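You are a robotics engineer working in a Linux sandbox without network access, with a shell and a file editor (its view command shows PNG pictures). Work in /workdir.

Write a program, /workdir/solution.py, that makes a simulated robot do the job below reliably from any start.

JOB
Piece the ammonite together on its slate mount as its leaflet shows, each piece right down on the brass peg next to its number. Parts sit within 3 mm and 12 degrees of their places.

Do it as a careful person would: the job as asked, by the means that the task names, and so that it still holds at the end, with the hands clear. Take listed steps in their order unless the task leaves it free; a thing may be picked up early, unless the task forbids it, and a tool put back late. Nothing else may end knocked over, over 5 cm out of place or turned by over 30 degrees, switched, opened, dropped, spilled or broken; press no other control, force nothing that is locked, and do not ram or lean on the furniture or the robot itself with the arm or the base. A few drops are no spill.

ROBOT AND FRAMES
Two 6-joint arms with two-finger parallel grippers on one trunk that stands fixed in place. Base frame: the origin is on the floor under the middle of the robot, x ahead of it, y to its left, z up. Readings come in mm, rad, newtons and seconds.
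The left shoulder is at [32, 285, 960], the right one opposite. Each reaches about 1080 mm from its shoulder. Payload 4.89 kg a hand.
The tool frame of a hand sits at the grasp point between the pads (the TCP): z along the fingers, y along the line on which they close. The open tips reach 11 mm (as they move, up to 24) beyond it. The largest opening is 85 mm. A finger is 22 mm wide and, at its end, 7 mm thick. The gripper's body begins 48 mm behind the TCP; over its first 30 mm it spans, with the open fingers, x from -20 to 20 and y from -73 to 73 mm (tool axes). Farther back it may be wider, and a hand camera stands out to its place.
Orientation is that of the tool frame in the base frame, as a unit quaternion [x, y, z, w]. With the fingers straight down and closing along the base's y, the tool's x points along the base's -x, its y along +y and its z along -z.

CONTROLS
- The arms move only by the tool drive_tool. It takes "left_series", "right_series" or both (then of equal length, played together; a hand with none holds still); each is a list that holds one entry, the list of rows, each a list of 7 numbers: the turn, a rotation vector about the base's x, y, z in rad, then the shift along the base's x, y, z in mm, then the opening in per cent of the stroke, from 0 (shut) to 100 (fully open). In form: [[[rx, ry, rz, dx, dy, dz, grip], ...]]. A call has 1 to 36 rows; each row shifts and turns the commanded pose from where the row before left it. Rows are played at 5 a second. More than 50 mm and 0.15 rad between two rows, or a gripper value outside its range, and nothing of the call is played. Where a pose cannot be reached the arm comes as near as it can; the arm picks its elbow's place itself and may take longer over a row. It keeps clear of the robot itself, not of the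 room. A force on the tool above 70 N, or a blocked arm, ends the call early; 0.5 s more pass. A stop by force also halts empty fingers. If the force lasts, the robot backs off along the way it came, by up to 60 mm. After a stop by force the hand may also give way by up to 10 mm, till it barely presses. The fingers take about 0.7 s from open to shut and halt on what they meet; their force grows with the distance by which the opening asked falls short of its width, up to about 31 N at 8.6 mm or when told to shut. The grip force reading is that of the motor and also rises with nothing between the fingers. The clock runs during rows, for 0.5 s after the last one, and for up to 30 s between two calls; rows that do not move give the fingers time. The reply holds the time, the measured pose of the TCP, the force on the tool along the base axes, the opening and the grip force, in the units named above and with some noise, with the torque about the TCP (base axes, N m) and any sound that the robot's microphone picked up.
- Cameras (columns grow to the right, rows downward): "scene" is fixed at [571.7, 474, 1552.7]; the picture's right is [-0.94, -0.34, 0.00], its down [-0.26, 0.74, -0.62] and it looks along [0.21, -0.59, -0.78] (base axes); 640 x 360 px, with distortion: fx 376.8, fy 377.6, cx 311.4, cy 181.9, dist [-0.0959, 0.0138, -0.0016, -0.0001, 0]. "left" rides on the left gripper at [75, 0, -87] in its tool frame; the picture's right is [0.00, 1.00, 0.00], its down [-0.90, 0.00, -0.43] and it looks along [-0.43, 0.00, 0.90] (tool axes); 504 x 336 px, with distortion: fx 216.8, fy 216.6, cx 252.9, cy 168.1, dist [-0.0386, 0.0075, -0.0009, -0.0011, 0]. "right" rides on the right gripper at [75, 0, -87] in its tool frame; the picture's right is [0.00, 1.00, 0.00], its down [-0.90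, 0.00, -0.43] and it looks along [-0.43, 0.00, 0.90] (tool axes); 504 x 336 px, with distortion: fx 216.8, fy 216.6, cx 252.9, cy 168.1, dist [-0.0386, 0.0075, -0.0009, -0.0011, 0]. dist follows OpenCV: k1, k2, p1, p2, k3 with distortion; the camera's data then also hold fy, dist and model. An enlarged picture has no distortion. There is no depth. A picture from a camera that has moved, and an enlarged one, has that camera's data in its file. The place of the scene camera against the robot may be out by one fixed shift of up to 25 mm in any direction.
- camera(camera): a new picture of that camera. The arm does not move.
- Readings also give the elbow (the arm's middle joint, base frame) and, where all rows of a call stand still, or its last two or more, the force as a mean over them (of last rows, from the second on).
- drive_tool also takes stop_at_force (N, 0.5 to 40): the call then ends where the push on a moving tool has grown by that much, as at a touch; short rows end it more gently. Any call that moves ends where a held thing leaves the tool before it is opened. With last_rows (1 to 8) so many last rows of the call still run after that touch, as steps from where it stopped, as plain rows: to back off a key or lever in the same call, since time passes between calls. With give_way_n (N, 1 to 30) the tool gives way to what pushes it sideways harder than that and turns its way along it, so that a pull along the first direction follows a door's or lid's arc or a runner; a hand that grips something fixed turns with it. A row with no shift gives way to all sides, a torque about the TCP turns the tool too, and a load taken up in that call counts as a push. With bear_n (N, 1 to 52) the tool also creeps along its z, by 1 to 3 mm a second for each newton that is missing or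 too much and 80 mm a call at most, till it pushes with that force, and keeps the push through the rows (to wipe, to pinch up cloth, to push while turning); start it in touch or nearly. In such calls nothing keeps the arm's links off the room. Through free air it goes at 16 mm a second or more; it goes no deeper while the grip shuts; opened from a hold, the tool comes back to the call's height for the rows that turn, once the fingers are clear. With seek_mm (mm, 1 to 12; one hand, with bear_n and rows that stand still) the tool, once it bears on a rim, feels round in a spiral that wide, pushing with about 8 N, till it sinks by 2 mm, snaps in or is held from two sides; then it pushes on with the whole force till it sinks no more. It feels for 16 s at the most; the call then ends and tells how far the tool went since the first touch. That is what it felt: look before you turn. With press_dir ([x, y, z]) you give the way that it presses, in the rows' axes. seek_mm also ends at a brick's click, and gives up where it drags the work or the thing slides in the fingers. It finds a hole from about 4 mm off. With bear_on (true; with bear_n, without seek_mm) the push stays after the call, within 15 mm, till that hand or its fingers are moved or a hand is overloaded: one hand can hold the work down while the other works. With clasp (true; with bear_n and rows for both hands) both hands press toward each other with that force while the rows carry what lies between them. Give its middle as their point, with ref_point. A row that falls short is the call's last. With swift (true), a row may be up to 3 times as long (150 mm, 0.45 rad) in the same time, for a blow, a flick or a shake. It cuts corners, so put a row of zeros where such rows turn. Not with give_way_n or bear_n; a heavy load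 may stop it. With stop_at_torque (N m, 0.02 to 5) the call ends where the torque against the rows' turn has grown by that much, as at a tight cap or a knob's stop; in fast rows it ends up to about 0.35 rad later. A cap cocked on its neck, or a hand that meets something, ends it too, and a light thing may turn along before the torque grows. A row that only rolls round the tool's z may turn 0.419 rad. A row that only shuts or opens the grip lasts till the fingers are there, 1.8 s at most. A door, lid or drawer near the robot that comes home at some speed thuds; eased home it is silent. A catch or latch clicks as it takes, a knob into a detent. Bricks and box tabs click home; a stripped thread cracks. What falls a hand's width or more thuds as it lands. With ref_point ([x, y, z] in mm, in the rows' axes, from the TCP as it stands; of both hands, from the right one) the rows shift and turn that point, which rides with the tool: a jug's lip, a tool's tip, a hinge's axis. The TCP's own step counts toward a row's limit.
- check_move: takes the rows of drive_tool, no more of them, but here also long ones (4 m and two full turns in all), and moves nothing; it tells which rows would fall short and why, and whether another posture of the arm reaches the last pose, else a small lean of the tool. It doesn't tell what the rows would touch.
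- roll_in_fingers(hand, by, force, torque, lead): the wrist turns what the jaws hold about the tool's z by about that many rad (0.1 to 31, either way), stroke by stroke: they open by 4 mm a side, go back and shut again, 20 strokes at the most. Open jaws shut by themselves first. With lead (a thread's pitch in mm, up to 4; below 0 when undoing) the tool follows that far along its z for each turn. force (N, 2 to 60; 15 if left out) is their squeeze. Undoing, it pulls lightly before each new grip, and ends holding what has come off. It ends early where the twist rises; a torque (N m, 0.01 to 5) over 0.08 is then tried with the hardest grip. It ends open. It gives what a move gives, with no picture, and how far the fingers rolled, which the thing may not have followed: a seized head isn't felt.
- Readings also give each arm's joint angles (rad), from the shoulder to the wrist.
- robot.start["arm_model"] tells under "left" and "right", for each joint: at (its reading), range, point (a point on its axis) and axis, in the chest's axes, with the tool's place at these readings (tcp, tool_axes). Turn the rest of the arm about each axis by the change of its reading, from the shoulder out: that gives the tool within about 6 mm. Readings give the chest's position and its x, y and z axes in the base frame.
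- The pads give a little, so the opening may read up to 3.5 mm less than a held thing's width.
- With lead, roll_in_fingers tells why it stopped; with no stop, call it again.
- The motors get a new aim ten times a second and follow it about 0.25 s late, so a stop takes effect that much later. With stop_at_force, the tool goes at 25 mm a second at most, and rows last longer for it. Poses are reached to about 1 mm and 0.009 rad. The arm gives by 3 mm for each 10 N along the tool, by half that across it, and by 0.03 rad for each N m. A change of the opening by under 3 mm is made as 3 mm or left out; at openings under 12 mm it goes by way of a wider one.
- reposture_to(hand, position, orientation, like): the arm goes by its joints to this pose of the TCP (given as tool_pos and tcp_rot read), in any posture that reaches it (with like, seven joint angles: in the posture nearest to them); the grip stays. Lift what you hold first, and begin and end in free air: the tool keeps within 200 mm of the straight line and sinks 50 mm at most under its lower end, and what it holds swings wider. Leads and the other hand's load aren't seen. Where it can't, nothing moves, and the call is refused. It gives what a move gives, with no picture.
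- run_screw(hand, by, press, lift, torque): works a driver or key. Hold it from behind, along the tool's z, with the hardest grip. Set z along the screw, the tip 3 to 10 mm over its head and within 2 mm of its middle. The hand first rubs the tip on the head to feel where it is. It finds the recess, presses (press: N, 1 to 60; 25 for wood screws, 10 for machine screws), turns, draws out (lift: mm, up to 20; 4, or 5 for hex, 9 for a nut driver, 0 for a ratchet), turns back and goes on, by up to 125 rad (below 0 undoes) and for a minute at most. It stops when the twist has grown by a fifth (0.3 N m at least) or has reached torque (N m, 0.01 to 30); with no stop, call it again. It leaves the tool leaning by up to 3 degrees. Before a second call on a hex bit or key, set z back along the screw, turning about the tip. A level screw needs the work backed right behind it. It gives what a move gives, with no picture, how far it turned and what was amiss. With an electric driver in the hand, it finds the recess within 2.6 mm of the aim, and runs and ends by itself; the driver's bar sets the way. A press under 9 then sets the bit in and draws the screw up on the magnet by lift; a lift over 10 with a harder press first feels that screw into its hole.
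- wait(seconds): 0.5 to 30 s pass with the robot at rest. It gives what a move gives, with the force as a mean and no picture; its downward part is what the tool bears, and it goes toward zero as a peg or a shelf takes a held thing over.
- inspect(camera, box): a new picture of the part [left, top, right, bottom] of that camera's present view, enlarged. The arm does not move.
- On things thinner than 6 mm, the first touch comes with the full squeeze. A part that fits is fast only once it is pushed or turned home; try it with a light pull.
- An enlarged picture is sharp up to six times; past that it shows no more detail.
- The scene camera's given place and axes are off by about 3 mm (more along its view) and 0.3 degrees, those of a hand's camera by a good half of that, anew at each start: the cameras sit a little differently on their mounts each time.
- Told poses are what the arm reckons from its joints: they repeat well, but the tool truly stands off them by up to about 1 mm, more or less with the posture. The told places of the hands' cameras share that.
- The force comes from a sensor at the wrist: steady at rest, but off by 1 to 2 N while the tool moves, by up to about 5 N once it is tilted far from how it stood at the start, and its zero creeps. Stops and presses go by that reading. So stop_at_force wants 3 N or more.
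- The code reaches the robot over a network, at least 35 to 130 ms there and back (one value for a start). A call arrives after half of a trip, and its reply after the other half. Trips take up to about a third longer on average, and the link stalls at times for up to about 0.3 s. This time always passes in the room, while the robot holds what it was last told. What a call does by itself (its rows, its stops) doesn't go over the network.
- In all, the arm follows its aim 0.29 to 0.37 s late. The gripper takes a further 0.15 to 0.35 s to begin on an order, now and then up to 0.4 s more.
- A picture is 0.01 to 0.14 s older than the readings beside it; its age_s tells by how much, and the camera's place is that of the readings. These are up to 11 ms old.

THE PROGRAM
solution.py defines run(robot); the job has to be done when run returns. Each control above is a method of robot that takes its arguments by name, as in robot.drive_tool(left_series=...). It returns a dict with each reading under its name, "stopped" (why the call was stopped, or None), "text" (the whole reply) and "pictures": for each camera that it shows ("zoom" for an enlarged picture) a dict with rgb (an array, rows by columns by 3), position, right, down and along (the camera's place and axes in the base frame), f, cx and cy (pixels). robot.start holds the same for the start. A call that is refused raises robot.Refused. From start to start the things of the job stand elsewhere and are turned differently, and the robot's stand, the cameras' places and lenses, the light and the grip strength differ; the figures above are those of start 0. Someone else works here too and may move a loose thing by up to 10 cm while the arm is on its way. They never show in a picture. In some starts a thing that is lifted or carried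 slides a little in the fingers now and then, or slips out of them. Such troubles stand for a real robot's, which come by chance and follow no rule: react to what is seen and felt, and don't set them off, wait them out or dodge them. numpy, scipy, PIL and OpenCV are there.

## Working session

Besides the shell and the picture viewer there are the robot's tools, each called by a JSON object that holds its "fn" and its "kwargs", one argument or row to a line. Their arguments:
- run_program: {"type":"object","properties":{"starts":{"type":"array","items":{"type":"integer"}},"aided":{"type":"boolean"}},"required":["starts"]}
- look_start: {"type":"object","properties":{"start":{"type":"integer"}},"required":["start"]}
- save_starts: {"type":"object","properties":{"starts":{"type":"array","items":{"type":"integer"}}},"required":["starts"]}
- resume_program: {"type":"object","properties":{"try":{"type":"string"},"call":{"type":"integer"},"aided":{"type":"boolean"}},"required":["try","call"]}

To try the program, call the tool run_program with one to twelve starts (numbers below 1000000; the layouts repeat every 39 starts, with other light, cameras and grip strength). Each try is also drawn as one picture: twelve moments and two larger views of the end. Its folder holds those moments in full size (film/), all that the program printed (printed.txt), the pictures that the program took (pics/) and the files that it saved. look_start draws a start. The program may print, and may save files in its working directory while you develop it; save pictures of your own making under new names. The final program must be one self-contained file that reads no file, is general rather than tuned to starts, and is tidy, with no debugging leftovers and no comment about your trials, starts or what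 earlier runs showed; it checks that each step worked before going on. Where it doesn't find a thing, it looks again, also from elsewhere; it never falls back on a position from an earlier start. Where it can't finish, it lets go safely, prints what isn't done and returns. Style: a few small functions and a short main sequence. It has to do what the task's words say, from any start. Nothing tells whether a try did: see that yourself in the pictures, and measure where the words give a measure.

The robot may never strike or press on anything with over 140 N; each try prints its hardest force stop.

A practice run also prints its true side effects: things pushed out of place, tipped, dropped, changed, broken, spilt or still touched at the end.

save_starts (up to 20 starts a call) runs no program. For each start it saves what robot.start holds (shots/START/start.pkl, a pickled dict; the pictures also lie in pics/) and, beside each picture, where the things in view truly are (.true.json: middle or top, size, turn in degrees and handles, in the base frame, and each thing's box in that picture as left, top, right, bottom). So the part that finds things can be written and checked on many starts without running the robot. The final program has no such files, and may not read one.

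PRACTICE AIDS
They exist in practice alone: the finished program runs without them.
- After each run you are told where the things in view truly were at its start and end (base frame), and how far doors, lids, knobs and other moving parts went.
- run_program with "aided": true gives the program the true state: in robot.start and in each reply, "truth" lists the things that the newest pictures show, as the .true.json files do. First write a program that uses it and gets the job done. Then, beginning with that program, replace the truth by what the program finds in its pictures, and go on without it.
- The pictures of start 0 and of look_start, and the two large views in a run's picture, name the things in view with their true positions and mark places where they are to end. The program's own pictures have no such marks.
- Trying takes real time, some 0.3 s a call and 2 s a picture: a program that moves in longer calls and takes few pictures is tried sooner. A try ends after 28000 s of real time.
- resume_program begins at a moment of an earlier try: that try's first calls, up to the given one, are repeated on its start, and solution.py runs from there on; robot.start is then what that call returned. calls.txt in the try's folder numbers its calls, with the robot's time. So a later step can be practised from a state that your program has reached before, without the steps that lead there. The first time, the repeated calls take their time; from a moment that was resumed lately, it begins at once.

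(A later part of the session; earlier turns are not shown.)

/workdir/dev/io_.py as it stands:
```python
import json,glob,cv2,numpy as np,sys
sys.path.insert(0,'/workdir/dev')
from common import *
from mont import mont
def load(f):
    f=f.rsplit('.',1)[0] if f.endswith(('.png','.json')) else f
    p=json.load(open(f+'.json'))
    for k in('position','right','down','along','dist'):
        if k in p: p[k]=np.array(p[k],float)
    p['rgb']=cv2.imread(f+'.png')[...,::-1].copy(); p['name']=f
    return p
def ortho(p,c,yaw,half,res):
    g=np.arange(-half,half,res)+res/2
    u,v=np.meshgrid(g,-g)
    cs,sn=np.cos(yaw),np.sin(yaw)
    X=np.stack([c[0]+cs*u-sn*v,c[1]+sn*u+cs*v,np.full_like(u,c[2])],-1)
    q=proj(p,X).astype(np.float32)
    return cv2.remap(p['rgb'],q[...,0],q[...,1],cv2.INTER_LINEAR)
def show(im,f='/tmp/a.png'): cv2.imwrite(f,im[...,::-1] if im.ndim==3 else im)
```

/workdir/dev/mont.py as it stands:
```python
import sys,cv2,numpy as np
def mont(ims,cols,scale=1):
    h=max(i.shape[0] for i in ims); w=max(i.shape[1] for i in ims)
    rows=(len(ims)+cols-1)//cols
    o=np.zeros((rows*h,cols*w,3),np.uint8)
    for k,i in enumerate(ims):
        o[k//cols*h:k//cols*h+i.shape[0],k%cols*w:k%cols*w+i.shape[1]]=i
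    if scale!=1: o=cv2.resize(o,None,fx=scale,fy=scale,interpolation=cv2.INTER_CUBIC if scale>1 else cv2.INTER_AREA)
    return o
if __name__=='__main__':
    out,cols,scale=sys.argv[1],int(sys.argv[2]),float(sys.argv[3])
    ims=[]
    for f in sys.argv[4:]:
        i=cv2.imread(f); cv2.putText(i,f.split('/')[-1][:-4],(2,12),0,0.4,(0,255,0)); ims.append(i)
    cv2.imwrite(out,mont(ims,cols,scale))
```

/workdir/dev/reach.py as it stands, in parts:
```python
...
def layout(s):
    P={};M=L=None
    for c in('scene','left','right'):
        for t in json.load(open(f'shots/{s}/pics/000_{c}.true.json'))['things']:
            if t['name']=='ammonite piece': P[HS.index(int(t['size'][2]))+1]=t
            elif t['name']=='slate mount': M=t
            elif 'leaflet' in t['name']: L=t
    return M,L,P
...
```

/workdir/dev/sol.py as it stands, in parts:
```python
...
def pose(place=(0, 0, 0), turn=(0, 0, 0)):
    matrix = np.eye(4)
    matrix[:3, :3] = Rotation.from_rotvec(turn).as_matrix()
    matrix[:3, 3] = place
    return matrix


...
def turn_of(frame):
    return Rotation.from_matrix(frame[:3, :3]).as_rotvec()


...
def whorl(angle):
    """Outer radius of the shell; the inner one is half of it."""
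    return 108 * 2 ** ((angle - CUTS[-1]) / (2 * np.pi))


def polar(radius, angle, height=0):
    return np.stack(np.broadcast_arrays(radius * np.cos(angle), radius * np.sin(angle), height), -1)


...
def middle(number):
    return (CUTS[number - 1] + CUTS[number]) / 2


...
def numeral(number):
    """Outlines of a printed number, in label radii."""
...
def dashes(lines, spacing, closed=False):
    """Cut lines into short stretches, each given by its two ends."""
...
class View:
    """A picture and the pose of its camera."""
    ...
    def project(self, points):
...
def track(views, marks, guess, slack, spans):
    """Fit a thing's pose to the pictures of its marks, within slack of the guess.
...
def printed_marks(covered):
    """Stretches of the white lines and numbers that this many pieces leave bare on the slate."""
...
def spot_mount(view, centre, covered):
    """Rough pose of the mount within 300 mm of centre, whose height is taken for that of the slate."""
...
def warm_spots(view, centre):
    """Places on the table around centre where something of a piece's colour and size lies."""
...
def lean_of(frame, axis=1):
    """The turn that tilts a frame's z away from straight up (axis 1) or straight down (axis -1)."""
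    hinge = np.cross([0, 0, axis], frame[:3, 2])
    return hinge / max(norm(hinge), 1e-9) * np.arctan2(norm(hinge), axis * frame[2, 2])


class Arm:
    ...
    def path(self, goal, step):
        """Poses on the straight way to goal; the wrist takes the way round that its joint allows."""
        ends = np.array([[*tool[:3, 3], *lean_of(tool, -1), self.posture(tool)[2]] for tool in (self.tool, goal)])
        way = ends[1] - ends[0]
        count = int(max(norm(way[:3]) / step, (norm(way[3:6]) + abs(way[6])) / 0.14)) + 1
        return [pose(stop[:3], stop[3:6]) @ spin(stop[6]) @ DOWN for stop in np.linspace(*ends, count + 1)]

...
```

{"fn": "run_program", "kwargs": {
  "starts": [3,10,16,23],
  "aided": true
}}

```text
start 3: the program ran to its end; ended at 64 s after 54 calls; force stops 0; side effects: none; picture: runs/008_start3/film.png
truly, at the start (base frame, mm): slate mount middle [872.0, 70.0, 754.0], turned -88.0 degrees; ammonite piece middle [787.0, -108.0, 750.0], turned 134.0 degrees; ammonite piece middle [992.0, 314.0, 750.0], turned -174.0 degrees; ammonite piece middle [694.0, -189.0, 751.0], turned 108.0 degrees; ammonite piece middle [941.0, 349.0, 751.0], turned -26.0 degrees; ammonite piece middle [818.0, 384.0, 752.0], turned -142.0 degrees; ammonite piece middle [884.0, -189.0, 753.0], turned -72.0 degrees; ammonite piece middle [1043.0, -241.0, 754.0], turned 175.0 degrees; ammonite piece middle [813.0, 299.0, 754.0], turned -61.0 degrees; ammonite piece middle [783.0, -237.0, 755.0], turned -173.0 degrees; ammonite piece middle [899.0, 269.0, 756.0], turned -157.0 degrees; ammonite piece middle [652.0, -82.0, 757.0], turned 70.0 degrees; ammonite piece middle [723.0, 322.0, 758.0], turned 80.0 degrees; ammonite piece middle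 [1023.0, -150.0, 759.0], turned -158.0 degrees; ammonite piece middle [704.0, 212.0, 760.0], turned -153.0 degrees
truly, at the end (base frame, mm): slate mount middle [872.0, 70.0, 754.0], turned -88.0 degrees; ammonite piece middle [787.0, -108.0, 750.0], turned 134.0 degrees; ammonite piece middle [992.0, 314.0, 750.0], turned -174.0 degrees; ammonite piece middle [694.0, -189.0, 751.0], turned 108.0 degrees; ammonite piece middle [941.0, 349.0, 751.0], turned -26.0 degrees; ammonite piece middle [818.0, 384.0, 752.0], turned -142.0 degrees; ammonite piece middle [884.0, -189.0, 753.0], turned -72.0 degrees; ammonite piece middle [1043.0, -241.0, 754.0], turned 175.0 degrees; ammonite piece middle [813.0, 299.0, 754.0], turned -61.0 degrees; ammonite piece middle [783.0, -237.0, 755.0], turned -173.0 degrees; ammonite piece middle [899.0, 269.0, 756.0], turned -157.0 degrees; ammonite piece middle [652.0, -82.0, 757.0], turned 70.0 degrees; ammonite piece middle [723.0, 322.0, 758.0], turned 80.0 degrees; ammonite piece middle [1023.0, -150.0, 759.0], turned -158.0 degrees; ammonite piece middle [704.0, 212.0, 760.0], turned -153.0 degrees
dict_keys(['stopped', 'text', 'taken', 'truth', 'pictures'])
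left [881. 118. 854.] (np.float64(769.7188843850556), np.float64(-1.662510063607071), np.float64(-1.7878079576547803)) 19.1
left [823.  91. 862.] (np.float64(788.5204992740469), np.float64(-0.7706549534466199), np.float64(-1.0896768057771098)) 21.8
left [826.  98. 850.] (np.float64(649.5725959563517), np.float64(-0.16241403719652342), np.float64(-0.39154446304925017)) 24.7
left [828. 105. 862.] (np.float64(788.775633844737), np.float64(0.480573478031838), np.float64(0.30658659581835335)) 27.6
left [849.  44. 854.] (np.float64(768.386512593559), np.float64(1.3578172467115144), np.float64(1.004718845536147)) 30.3
dict_keys(['stopped', 'text', 'taken', 'truth', 'pictures'])
right [804.  81. 852.] (np.float64(790.4379306793827), np.float64(-1.3555200936709584), np.float64(-0.8527238617605117)) 47.3
right [772.   9. 860.] (np.float64(790.3048491830634), np.float64(-0.4821403237369), np.float64(-0.15464393508038987)) 50.0
right [830.  53. 848.] (np.float64(722.0792865372348), np.float64(0.14656025334049547), np.float64(0.5435483129643496)) 52.9
right [765.  20. 860.] (np.float64(788.8938567464124), np.float64(0.7709891372913849), np.float64(1.2416194665150742)) 55.8
right [842.  16. 852.] (np.float64(789.4836265662854), np.float64(1.6533265116427547), np.float64(1.9398029414304152)) 58.7

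start 10: the program ran to its end; ended at 66 s after 54 calls; force stops 0; side effects: none; picture: runs/008_start10/film.png
truly, at the start (base frame, mm): slate mount middle [861.0, 18.0, 754.0], turned -92.0 degrees; ammonite piece middle [801.0, -145.0, 750.0], turned -18.0 degrees; ammonite piece middle [930.0, 334.0, 750.0], turned 151.0 degrees; ammonite piece middle [731.0, -237.0, 751.0], turned 17.0 degrees; ammonite piece middle [1019.0, 242.0, 751.0], turned 118.0 degrees; ammonite piece middle [861.0, 366.0, 752.0], turned 174.0 degrees; ammonite piece middle [827.0, -234.0, 753.0], turned 169.0 degrees; ammonite piece middle [1103.0, -284.0, 754.0], turned -113.0 degrees; ammonite piece middle [696.0, 92.0, 754.0], turned -155.0 degrees; ammonite piece middle [864.0, -312.0, 755.0], turned 166.0 degrees; ammonite piece middle [907.0, 226.0, 756.0], turned -144.0 degrees; ammonite piece middle [720.0, -163.0, 757.0], turned 136.0 degrees; ammonite piece middle [749.0, 269.0, 758.0], turned -167.0 degrees; ammonite piece middle [1052.0, -150.0, 759.0], turned -2.0 degrees; ammonite piece middle [696.0, 185.0, 760.0], turned -19.0 degrees
truly, at the end (base frame, mm): slate mount middle [861.0, 18.0, 754.0], turned -92.0 degrees; ammonite piece middle [801.0, -145.0, 750.0], turned -18.0 degrees; ammonite piece middle [930.0, 334.0, 750.0], turned 151.0 degrees; ammonite piece middle [731.0, -237.0, 751.0], turned 17.0 degrees; ammonite piece middle [1019.0, 242.0, 751.0], turned 118.0 degrees; ammonite piece middle [861.0, 366.0, 752.0], turned 174.0 degrees; ammonite piece middle [827.0, -234.0, 753.0], turned 169.0 degrees; ammonite piece middle [1103.0, -284.0, 754.0], turned -113.0 degrees; ammonite piece middle [696.0, 92.0, 754.0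], turned -155.0 degrees; ammonite piece middle [864.0, -312.0, 755.0], turned 166.0 degrees; ammonite piece middle [907.0, 226.0, 756.0], turned -144.0 degrees; ammonite piece middle [720.0, -163.0, 757.0], turned 136.0 degrees; ammonite piece middle [749.0, 269.0, 758.0], turned -167.0 degrees; ammonite piece middle [1052.0, -150.0, 759.0], turned -2.0 degrees; ammonite piece middle [696.0, 185.0, 760.0], turned -19.0 degrees
dict_keys(['stopped', 'text', 'taken', 'truth', 'pictures'])
left [871.  65. 853.] (np.float64(780.3148196339142), np.float64(-1.6585641254587349), np.float64(-1.8466439655279372)) 21.4
left [803.  46. 861.] (np.float64(790.1018463058232), np.float64(-0.7692409016719676), np.float64(-1.1482760443653353)) 24.1
left [817.  46. 849.] (np.float64(662.7057508180229), np.float64(-0.15805541099308598), np.float64(-0.4504205873643421)) 27.0
left [811.  58. 861.] (np.float64(792.1947750202185), np.float64(0.4819691941152296), np.float64(0.2479873572301283)) 29.9
left [838.  -8. 853.] (np.float64(782.0784578646443), np.float64(1.357190431976385), np.float64(0.9458828376629896)) 32.6
dict_keys(['stopped', 'text', 'taken', 'truth', 'pictures'])
right [823.  50. 852.] (np.float64(789.8912194106787), np.float64(-1.3593515900783768), np.float64(-0.8976682023792532)) 49.4
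right [789. -22. 860.] (np.float64(789.9838042310547), np.float64(-0.4831327174600256), np.float64(-0.19930910729099283)) 52.1
right [819.   2. 848.] (np.float64(686.8864868112119), np.float64(0.1519097194920513), np.float64(0.4985566738580639)) 55.0
right [784. -10. 860.] (np.float64(789.3040640959147), np.float64(0.7687202451431545), np.float64(1.1969542943044709)) 57.9
right [861. -19. 852.] (np.float64(789.967301302494), np.float64(1.6521424427056344), np.float64(1.8948586008116737)) 60.5

start 16: the program ran to its end; ended at 67 s after 54 calls; force stops 0; side effects: none; picture: runs/008_start16/film.png
truly, at the start (base frame, mm): slate mount middle [876.0, -34.0, 754.0], turned -83.0 degrees; ammonite piece middle [817.0, -230.0, 750.0], turned 20.0 degrees; ammonite piece middle [929.0, 278.0, 750.0], turned -150.0 degrees; ammonite piece middle [713.0, -391.0, 751.0], turned 176.0 degrees; ammonite piece middle [1068.0, 187.0, 751.0], turned 39.0 degrees; ammonite piece middle [703.0, 312.0, 752.0], turned 141.0 degrees; ammonite piece middle [886.0, -248.0, 753.0], turned 12.0 degrees; ammonite piece middle [1004.0, -359.0, 754.0], turned 67.0 degrees; ammonite piece middle [821.0, 171.0, 754.0], turned -178.0 degrees; ammonite piece middle [857.0, -364.0, 755.0], turned 139.0 degrees; ammonite piece middle [917.0, 182.0, 756.0], turned -179.0 degrees; ammonite piece middle [704.0, -245.0, 757.0], turned -75.0 degrees; ammonite piece middle [799.0, 254.0, 758.0], turned -141.0 degrees; ammonite piece middle [960.0, -271.0, 759.0], turned 139.0 degrees; ammonite piece middle [704.0, 205.0, 760.0], turned -69.0 degrees
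truly, at the end (base frame, mm): slate mount middle [876.0, -34.0, 754.0], turned -83.0 degrees; ammonite piece middle [817.0, -230.0, 750.0], turned 20.0 degrees; ammonite piece middle [929.0, 278.0, 750.0], turned -150.0 degrees; ammonite piece middle [713.0, -391.0, 751.0], turned 176.0 degrees; ammonite piece middle [1068.0, 187.0, 751.0], turned 39.0 degrees; ammonite piece middle [703.0, 312.0, 752.0], turned 141.0 degrees; ammonite piece middle [886.0, -248.0, 753.0], turned 12.0 degrees; ammonite piece middle [1004.0, -359.0, 754.0], turned 67.0 degrees; ammonite piece middle [821.0, 171.0, 754.0], turned -178.0 degrees; ammonite piece middle [857.0, -364.0, 755.0], turned 139.0 degrees; ammonite piece middle [917.0, 182.0, 756.0], turned -179.0 degrees; ammonite piece middle [704.0, -245.0, 757.0], turned -75.0 degrees; ammonite piece middle [799.0, 254.0, 758.0], turned -141.0 degrees; ammonite piece middle [960.0, -271.0, 759.0], turned 139.0 degrees; ammonite piece middle [704.0, 205.0, 760.0], turned -69.0 degrees
dict_keys(['stopped', 'text', 'taken', 'truth', 'pictures'])
left [864.  23. 854.] (np.float64(791.0644328667743), np.float64(-1.6514752778288746), np.float64(-1.8889396924683948)) 19.5
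left [787.  12. 861.] (np.float64(792.2250641258064), np.float64(-0.7670881566956289), np.float64(-1.1905093513630411)) 22.2
left [832.  -4. 850.] (np.float64(700.019552112192), np.float64(-0.14849698138991202), np.float64(-0.4927268832995402)) 25.2
left [791.  28. 861.] (np.float64(789.2956545929495), np.float64(0.48222914604337364), np.float64(0.20575405023242277)) 28.1
left [826. -43. 854.] (np.float64(788.713476138667), np.float64(1.3567022324704898), np.float64(0.9035871107225324)) 31.0
dict_keys(['stopped', 'text', 'taken', 'truth', 'pictures'])
right [851.   6. 852.] (np.float64(792.9797275593678), np.float64(-1.355965679864261), np.float64(-0.9518068613460082)) 50.8
right [810. -66. 860.] (np.float64(788.6434183740354), np.float64(-0.479463476811371), np.float64(-0.253513009049098)) 53.6
right [832. -47. 848.] (np.float64(675.5525302790933), np.float64(0.15788403846416524), np.float64(0.4444290668805264)) 56.5
right [809. -50. 860.] (np.float64(792.4531614616243), np.float64(0.7712180049516253), np.float64(1.1427503925463656)) 59.4
right [882. -67. 852.] (np.float64(788.4440088597725), np.float64(1.6562245764896193), np.float64(1.8407199418449194)) 62.2

start 23: the program ran to its end; ended at 69 s after 54 calls; force stops 0; side effects: none; picture: runs/008_start23/film.png
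truly, at the start (base frame, mm): slate mount middle [836.0, 67.0, 754.0], turned -92.0 degrees; ammonite piece middle [822.0, -133.0, 750.0], turned -65.0 degrees; ammonite piece middle [965.0, 353.0, 750.0], turned -146.0 degrees; ammonite piece middle [812.0, -259.0, 751.0], turned 58.0 degrees; ammonite piece middle [1009.0, 290.0, 751.0], turned -31.0 degrees; ammonite piece middle [701.0, 405.0, 752.0], turned 52.0 degrees; ammonite piece middle [1011.0, -18.0, 753.0], turned 68.0 degrees; ammonite piece middle [929.0, -249.0, 754.0], turned 6.0 degrees; ammonite piece middle [792.0, 286.0, 754.0], turned -104.0 degrees; ammonite piece middle [758.0, -178.0, 755.0], turned -179.0 degrees; ammonite piece middle [863.0, 250.0, 756.0], turned -160.0 degrees; ammonite piece middle [740.0, -107.0, 757.0], turned 75.0 degrees; ammonite piece middle [805.0, 360.0, 758.0], turned 15.0 degrees; ammonite piece middle [1010.0, -163.0, 759.0], turned 20.0 degrees; ammonite piece middle [685.0, 250.0, 760.0], turned -103.0 degrees
truly, at the end (base frame, mm): slate mount middle [836.0, 67.0, 754.0], turned -92.0 degrees; ammonite piece middle [822.0, -133.0, 750.0], turned -65.0 degrees; ammonite piece middle [965.0, 353.0, 750.0], turned -146.0 degrees; ammonite piece middle [812.0, -259.0, 751.0], turned 58.0 degrees; ammonite piece middle [1009.0, 290.0, 751.0], turned -31.0 degrees; ammonite piece middle [701.0, 405.0, 752.0], turned 52.0 degrees; ammonite piece middle [1011.0, -18.0, 753.0], turned 68.0 degrees; ammonite piece middle [929.0, -249.0, 754.0], turned 6.0 degrees; ammonite piece middle [792.0, 286.0, 754.0], turned -104.0 degrees; ammonite piece middle [758.0, -178.0, 755.0], turned -179.0 degrees; ammonite piece middle [863.0, 250.0, 756.0], turned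 -160.0 degrees; ammonite piece middle [740.0, -107.0, 757.0], turned 75.0 degrees; ammonite piece middle [805.0, 360.0, 758.0], turned 15.0 degrees; ammonite piece middle [1010.0, -163.0, 759.0], turned 20.0 degrees; ammonite piece middle [685.0, 250.0, 760.0], turned -103.0 degrees
dict_keys(['stopped', 'text', 'taken', 'truth', 'pictures'])
left [845. 115. 854.] (np.float64(736.4134613889643), np.float64(-1.674021030083766), np.float64(-1.8081701252416071)) 22.5
left [818.  73. 861.] (np.float64(790.8769173812211), np.float64(-0.7695646817576148), np.float64(-1.1104094402959213)) 25.3
left [791.  93. 850.] (np.float64(618.3755504398104), np.float64(-0.16789726457237986), np.float64(-0.4118438423993839)) 28.4
left [821.  89. 861.] (np.float64(789.2067570742089), np.float64(0.48101901960773286), np.float64(0.28585396129954244)) 31.5
left [815.  40. 854.] (np.float64(739.8360803645529), np.float64(1.3554844157888328), np.float64(0.9843566779493202)) 34.4
dict_keys(['stopped', 'text', 'taken', 'truth', 'pictures'])
right [792.  93. 852.] (np.float64(788.1804269436561), np.float64(-1.3584034280375652), np.float64(-0.8369138695772222)) 51.5
right [767.  22. 860.] (np.float64(792.7339046093157), np.float64(-0.4838106819025361), np.float64(-0.13912403071010732)) 54.3
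right [795.  49. 848.] (np.float64(690.2504093575416), np.float64(0.15203173394954303), np.float64(0.5594074752061888)) 57.4
right [761.  34. 860.] (np.float64(792.8159250349053), np.float64(0.7698151179474467), np.float64(1.2571393708853562)) 60.5
right [835.  28. 852.] (np.float64(789.088331397604), np.float64(1.6538665184619237), np.float64(1.9556129336137051)) 63.3
```

```bash
cd /workdir; cat > dev/t2.py <<'EOF'
import sys; sys.path.insert(0,'dev')
import pickle,time
from sol import *
from reach import layout
from mont import mont
np.set_printoptions(precision=2,suppress=True,linewidth=170)
def err(a,b): d=inv(a)@b; return np.r_[d[:3,3],np.degrees(turn_of(d))]
ims=[]
for s in (3,10,16,23):
    m,_,P=layout(s); M=pose([*m['centre'][:2],758],(0,0,np.radians(m['yaw'])))@pose((-8,15,0))
    LOG=pickle.load(open(f'runs/008_start{s}/log.pkl','rb')); got=set()
    for side,tag,tool,p in LOG:
        v=View(p)
        if tag=='survey':
            c=np.r_[v.camera[:2,3]+[100,0],740]
            sp=warm_spots(v,c); im=p['rgb'].copy(); n=0
            for q in sp:
                cv2.circle(im,tuple(v.project(q+[0,0,22]).astype(int)),12,(255,0,0),1)
                g=[k for k in P if norm(q[:2]-P[k]['centre'][:2])<35]; got|=set(g); n+=not g
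            t=time.time(); T=spot_mount(v,c+[0,0,18],0); T1,f=track([v],printed_marks(0),T,[5,5,5,.01,.01,.1],(4,2.5,1.5,1))
            print(s,side,len(sp),n,err(M,T),err(M,T1),f,'%.1f'%(time.time()-t))
            if s in(10,16): ims.append(im)
    print('missing',set(P)-got,[len(m[0]) for m in printed_marks(0)])
cv2.imwrite('/tmp/a.png',mont(ims,4,.85)[...,::-1])
EOF
python dev/t2.py
```

```text
3 left 28 16 [ 1.61 -3.07  0.    0.    0.    0.  ] [ 2.55 -3.65  0.64 -0.12 -0.05 -0.09] [431  79] 0.7
3 left 23 15 [ 2.91 -3.12  0.    0.    0.    0.  ] [ 3.07 -3.21  0.78 -0.16 -0.04 -0.04] [242  75] 0.7
3 left 21 16 [ 4.38 -4.07  0.    0.    0.    0.  ] [ 3.95 -3.53  0.42 -0.14 -0.11 -0.12] [483 118] 0.7
3 left 19 11 [ 3.49 -3.64  0.    0.    0.    0.  ] [ 3.11 -4.12  0.47 -0.4  -0.18 -0.14] [496 127] 0.6
3 right 32 19 [ 0.68 -4.04  0.    0.    0.    0.  ] [ 1.4  -3.85 -0.73 -0.35 -0.03 -0.33] [243  57] 0.6
3 right 23 16 [  99.99  -54.03    0.     -0.     -0.   -118.  ] [  99.63  -53.25    0.14    1.01    0.33 -118.01] [28 21] 0.7
3 right 32 28 [144.4  -71.79   0.     0.     0.   180.  ] [138.36 -70.53  -5.08  -0.38   0.03 179.7 ] [31 15] 0.7
3 right 16 11 [ 1.4  -3.46  0.    0.    0.    0.  ] [ 0.86 -3.59 -0.73 -0.45  0.16 -0.25] [468  97] 0.7
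missing {11} [542, 385]
10 left 36 22 [-2.54 -2.56  0.    0.    0.    0.  ] [-3.08 -0.53 -2.2  -0.2   0.12  0.04] [398  64] 0.7
10 left 26 19 [-5.05 -2.45  0.    0.    0.    0.  ] [-2.37 -0.12 -3.69 -0.11  0.11  0.11] [273  33] 0.7
10 left 19 14 [-4.09 -1.21  0.    0.    0.    0.  ] [-2.16 -0.19 -3.03  0.02  0.15  0.18] [381  61] 0.7
10 left 23 12 [-3.31 -0.49  0.    0.    0.    0.  ] [-3.11 -0.36 -2.16 -0.33  0.15  0.17] [459  77] 0.7
10 right 31 18 [-3.24  0.22  0.    0.    0.    0.  ] [-2.8  -0.65  1.8  -0.02  0.21 -0.04] [448  88] 0.7
10 right 25 19 [  93.11  -48.15    0.     -0.     -0.   -118.  ] [  90.21  -46.17   -3.76   -0.15    0.4  -117.46] [41 28] 0.7
10 right 12 7 [-4.6  -0.93  0.    0.    0.    0.  ] [-4.45 -0.38  1.77  0.05  0.29 -0.04] [239  54] 0.7
10 right 20 12 [-4.61 -0.73  0.    0.    0.    0.  ] [-3.43 -0.86  1.26 -0.12  0.26 -0.05] [502 128] 0.7
missing set() [542, 385]
16 left 19 9 [ 1.85 -2.76  0.    0.    0.    1.  ] [ 2.35 -2.52 -0.35 -0.01 -0.21  0.03] [399  90] 0.7
16 left 21 15 [-89.3 -22.2   0.    0.    0.    7. ] [-91.98 -24.14   2.03   0.54   0.08   8.47] [27 35] 0.6
16 left 13 8 [ 1.15 -3.48  0.    0.    0.   -1.  ] [ 3.04 -2.54 -1.62  0.22 -0.17  0.08] [273  54] 0.7
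16 left 27 19 [ 1.54 -2.82  0.    0.    0.    1.  ] [ 2.18 -2.53 -1.   -0.01 -0.17 -0.02] [484  84] 0.7
16 right 22 10 [0.75 0.6  0.   0.   0.   1.  ] [ 0.41 -2.28  3.4  -0.08 -0.18  0.17] [362  67] 0.7
16 right 15 8 [-1.74 -0.81  0.    0.    0.   -1.  ] [-0.3  -2.15  2.71 -0.09 -0.11  0.11] [234  40] 0.7
16 right 6 1 [-1.96 -1.79  0.    0.    0.   -1.  ] [-0.45 -2.9   2.48 -0.16 -0.13  0.16] [402  60] 0.7
16 right 18 8 [-0.01 -1.42  0.    0.    0.    1.  ] [ 0.28 -2.8   3.49 -0.38  0.06  0.16] [403  82] 0.6
missing set() [542, 385]
23 left 19 5 [-0.57 -1.59  0.    0.    0.    0.  ] [-1.21  0.07 -3.52 -0.19 -0.02 -0.18] [422  75] 0.6
23 left 18 9 [-2.94 -2.57  0.    0.    0.    0.  ] [-0.49 -0.45 -3.42 -0.16 -0.   -0.21] [303  52] 0.7
23 left 11 5 [-2.69 -1.06  0.    0.    0.    0.  ] [-0.38 -0.17 -3.75  0.06 -0.07 -0.17] [417  76] 0.7
23 left 25 13 [-1.79 -1.03  0.    0.    0.    0.  ] [-1.54  0.24 -3.24 -0.32  0.03 -0.21] [484 136] 0.7
23 right 25 14 [2.27 0.21 0.   0.   0.   0.  ] [ 1.94  0.25  0.97  0.08  0.17 -0.05] [348  82] 0.7
23 right 8 4 [  94.5  -116.64    0.     -0.     -0.   -172.  ] [  98.32 -118.36    2.95    1.34    1.52 -172.29] [29 21] 0.7
23 right 7 2 [131.19  53.34   0.     0.     0.    -4.  ] [132.48  54.09   1.83   0.3   -0.43  -4.96] [ 7 26] 0.7
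23 right 17 6 [2.56 0.52 0.   0.   0.   0.  ] [ 2.24  0.    0.35 -0.1   0.09 -0.12] [503 130] 0.7
missing set() [542, 385]
```

View /tmp/a.png

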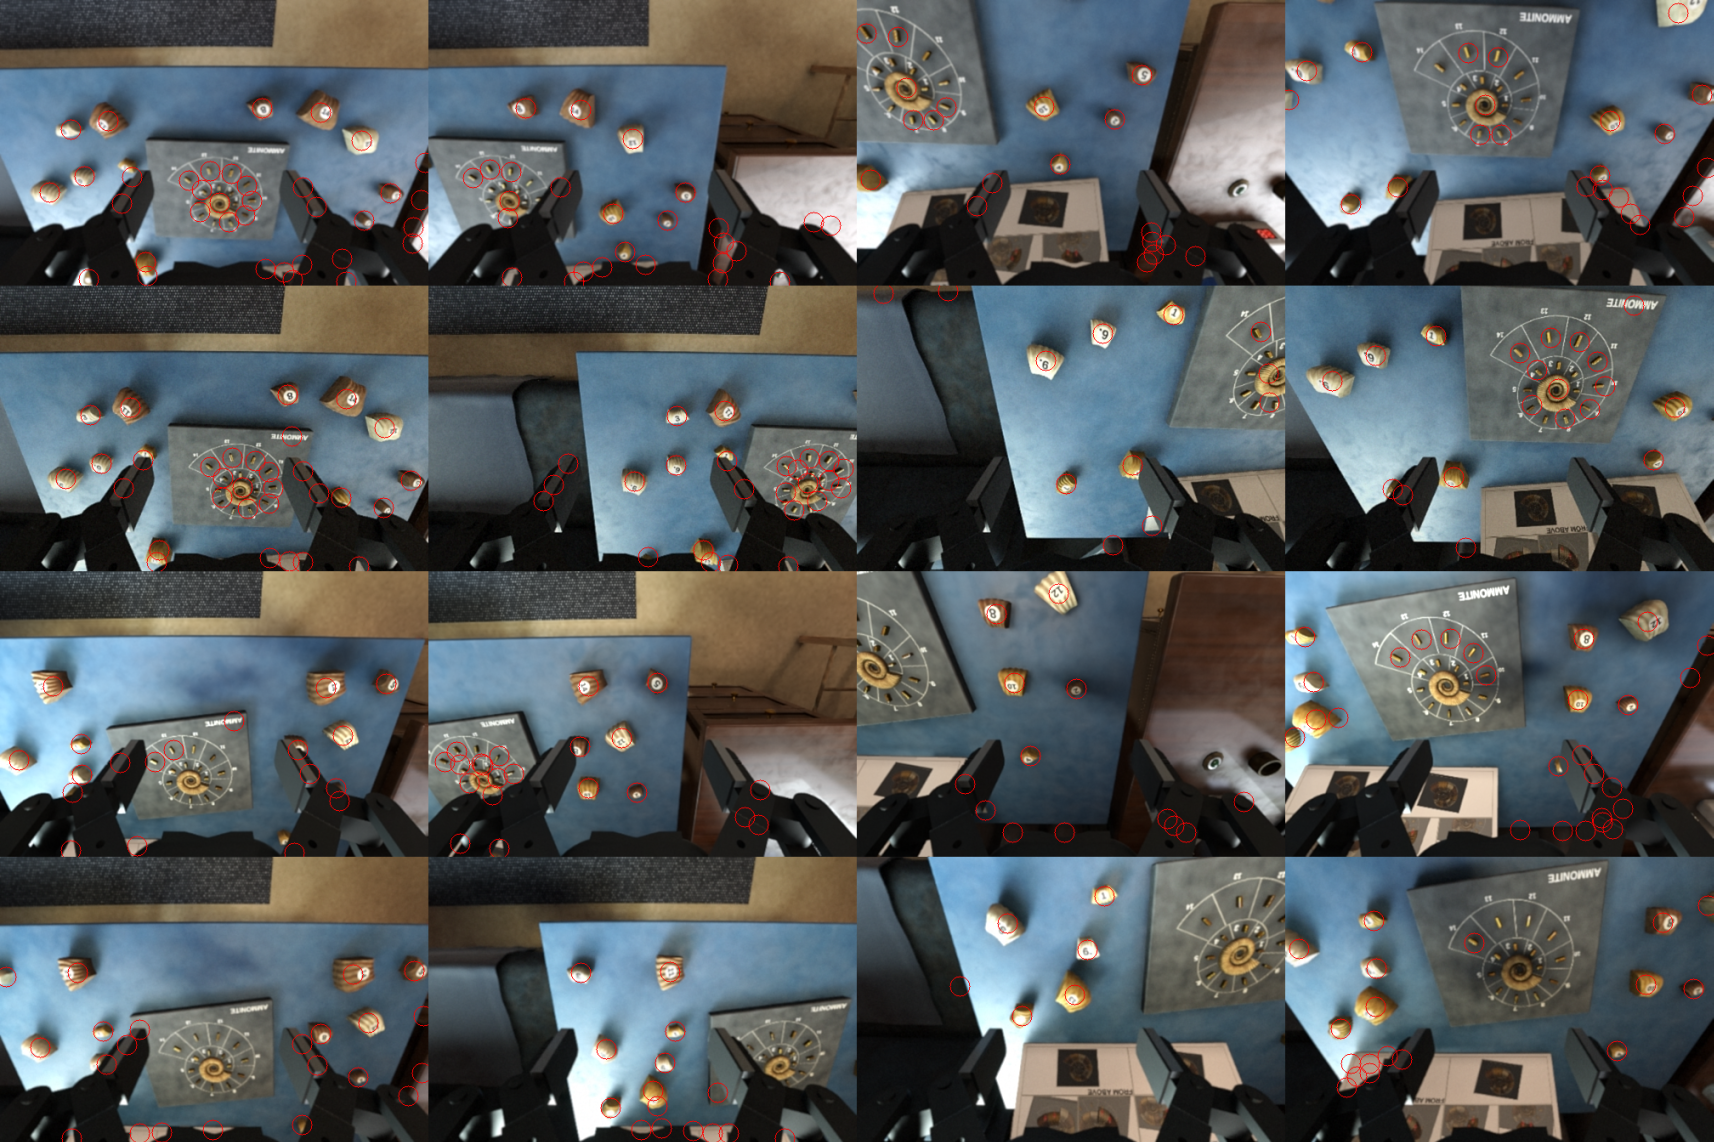

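```bash
cd /workdir; cat > dev/t3.py <<'EOF'
import sys; sys.path.insert(0,'dev')
import pickle,time
from sol import *
from reach import layout
np.set_printoptions(precision=2,suppress=True,linewidth=170)
def err(a,b): d=inv(a)@b; return np.r_[d[:3,3],np.degrees(turn_of(d))]
def calib(views,fits):
    def misfit(x):
        c=pose(x[:3],x[3:6]); m=fits[0]@pose(x[6:9],x[9:])
        ds=[inv(m)@v.told@c@inv(v.camera)@f for v,f in zip(views,fits)]
        return np.r_[np.concatenate([np.r_[d[:3,3],150*turn_of(d)] for d in ds]),x[:3]/10,x[3:6]*50,lean_of(m)*300]
    s=least_squares(misfit,np.zeros(12),x_scale=[1,1,1,.01,.01,.01]*2); x=s.x
    return pose(x[:3],x[3:6]),fits[0]@pose(x[6:9],x[9:]),s.fun[:-9].reshape(-1,6).std(0)
N={}
for s in (3,10,16,23):
    m,_,P=layout(s); M=pose([*m['centre'][:2],758],(0,0,np.radians(m['yaw'])))@pose((-8,15,0))
    LOG=pickle.load(open(f'runs/008_start{s}/log.pkl','rb'))
    for sd in('left','right'):
      for tg in('cal','calz'):
        vs=[View(p) for side,tag,tool,p in LOG if tag==tg and side==sd]
        r=[track([v],printed_marks(0)[:1],M,[9,9,9,.03,.03,.1],(6,4,2.5,1.5,1,.6)) for v in vs]
        c,mm,res=calib(vs,[a for a,_ in r]); print(s,sd,tg,[int(f[0]) for _,f in r],err(np.eye(4),c),err(M,mm),res)
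        if tg=='calz':
          for v,(T,_) in zip(vs,r):
            for n in range(5,15):
                fig=[np.c_[o[::-1]*[1,-1]*(6.3 if n>9 else 5.8),np.zeros(len(o))] for o in numeral(n)]; d=dashes(fig,.7,True)
                g=T@pose(polar(whorl(middle(n))+5.3,middle(n))); T1,f=track([v],[(d,ink_edge,.15)],g,[2,2,1e-3,1e-5,1e-5,1e-5],(1,.8,.6,.5))
                if f[0]>.7*len(d): N.setdefault(n,[]).append((inv(T)@T1)[:2,3])
for n in N:
    q=np.median(N[n],0); a=middle(n); print(n,len(N[n]),q,np.std(N[n],0),'r-R %.2f t %.2f'%(q@[np.cos(a),np.sin(a)]-whorl(a),q@[-np.sin(a),np.cos(a)]))
EOF
python dev/t3.py
```

```text
3 left cal [493, 464, 463, 456, 486] [ 1.95  1.25  2.6  -0.26 -0.01  0.26] [ 1.06 -0.25 -0.13 -0.    0.02 -0.36] [0.1  0.19 0.18 0.11 0.12 0.04]
3 left calz [526, 383, 524, 385, 531] [ 1.8   1.41  2.67 -0.16  0.01  0.2 ] [ 1.08 -0.3  -0.06 -0.02  0.02 -0.29] [0.08 0.15 0.1  0.14 0.1  0.02]
3 right cal [431, 298, 434, 308, 428] [ 1.23  1.28  0.78 -0.28 -0.07  0.01] [ 0.44 -0.67  0.18 -0.02  0.01 -0.33] [0.05 0.08 0.18 0.1  0.24 0.09]
3 right calz [507, 199, 512, 188, 502] [ 0.85  1.49  0.9  -0.14 -0.   -0.03] [ 0.34 -0.73  0.22 -0.01  0.02 -0.24] [0.07 0.12 0.15 0.2  0.4  0.09]
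10 left cal [464, 444, 443, 428, 438] [-0.45 -0.07 -1.13 -0.19 -0.16  0.12] [-1.77 -0.36 -0.37  0.01  0.07 -0.05] [0.15 0.19 0.27 0.11 0.11 0.06]
10 left calz [520, 363, 509, 341, 522] [-0.58 -0.04 -1.13 -0.12 -0.18  0.08] [-1.79 -0.4  -0.27  0.    0.06 -0.03] [0.14 0.18 0.22 0.11 0.1  0.03]
10 right cal [487, 387, 469, 438, 482] [-1.49 -0.31  1.1  -0.04 -0.08 -0.14] [-1.36 -0.56  0.57  0.02  0.03  0.03] [0.08 0.09 0.12 0.09 0.11 0.03]
10 right calz [526, 298, 519, 285, 523] [-1.62 -0.09  1.26  0.11 -0.09 -0.12] [-1.41 -0.56  0.42  0.01  0.03  0.02] [0.05 0.08 0.12 0.09 0.22 0.05]
16 left cal [480, 408, 467, 382, 486] [ 2.56  1.7  -0.14  0.03  0.13  0.03] [-1.41 -1.    0.07  0.01 -0.    0.06] [0.13 0.13 0.21 0.1  0.07 0.05]
16 left calz [526, 256, 523, 256, 521] [ 2.32  1.99  0.09  0.19  0.17 -0.03] [-1.37 -0.89  0.11 -0.   -0.01  0.13] [0.07 0.11 0.13 0.11 0.27 0.05]
16 right cal [453, 365, 437, 390, 443] [ 0.43 -0.04  2.88 -0.15  0.15  0.15] [-0.66 -0.44  1.31  0.01  0.02  0.05] [0.07 0.2  0.15 0.1  0.14 0.08]
16 right calz [526, 322, 510, 313, 521] [ 0.25  0.28  2.84 -0.05  0.14  0.11] [-0.65 -0.38  1.6   0.01  0.03  0.1 ] [0.09 0.11 0.16 0.12 0.23 0.03]
23 left cal [491, 473, 466, 489, 490] [-0.47 -0.82 -2.2  -0.12  0.07 -0.07] [-1.24 -1.07 -1.13 -0.06 -0.   -0.11] [0.12 0.08 0.14 0.11 0.13 0.05]
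23 left calz [527, 511, 513, 468, 528] [-0.45 -0.74 -2.2  -0.03  0.04 -0.06] [-1.29 -1.09 -1.01 -0.06 -0.01 -0.12] [0.08 0.06 0.13 0.12 0.11 0.04]
23 right cal [483, 378, 468, 444, 481] [ 2.21 -0.27 -0.78  0.01 -0.01  0.12] [ 0.18 -0.33  1.58 -0.    0.04 -0.25] [0.05 0.09 0.13 0.14 0.11 0.05]
23 right calz [525, 292, 524, 290, 520] [ 2.09 -0.09 -0.63  0.14 -0.01  0.1 ] [ 0.12 -0.38  1.57 -0.01  0.03 -0.21] [0.07 0.05 0.14 0.08 0.21 0.05]
8 2 [-34.4  67.6] [0.01 0.04] r-R 4.87 t -0.04
9 2 [-73.44  36.52] [0.02 0.02] r-R 5.87 t 0.08
10 5 [-85.87 -13.54] [0.03 0.07] r-R 5.40 t -0.06
11 6 [-68.36 -63.54] [0.04 0.1 ] r-R 6.28 t -0.15
12 10 [-23.99 -95.59] [0.1  0.06] r-R 5.80 t -0.16
13 5 [ 31.26 -99.71] [0.09 0.06] r-R 5.93 t -0.17
5 4 [61.6   1.12] [0.02 0.08] r-R 4.84 t 0.04
6 3 [49.8  43.56] [0.02 0.06] r-R 4.84 t 0.21
14 4 [ 84.75 -71.08] [0.02 0.07] r-R 5.69 t 0.03
```

```bash
cd /workdir; python dev/mont.py /tmp/a.png 3 1 runs/005_start25/pics/0{44_left,45_zoom,47_left,48_zoom,72_left,73_zoom}.png; grep -n "" runs/005_start25/calls.txt | sed -n 40,50p | cut -c1-220
```

```text
40:40 47.8 s drive_tool
41:41 47.9 s camera
42:42 47.9 s inspect
43:43 51.3 s drive_tool
44:44 53.6 s drive_tool
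45:45 56.8 s drive_tool
46:46 58.1 s drive_tool
47:47 59.5 s drive_tool
48:48 59.5 s camera
49:49 60.6 s drive_tool
50:50 61.9 s drive_tool
```

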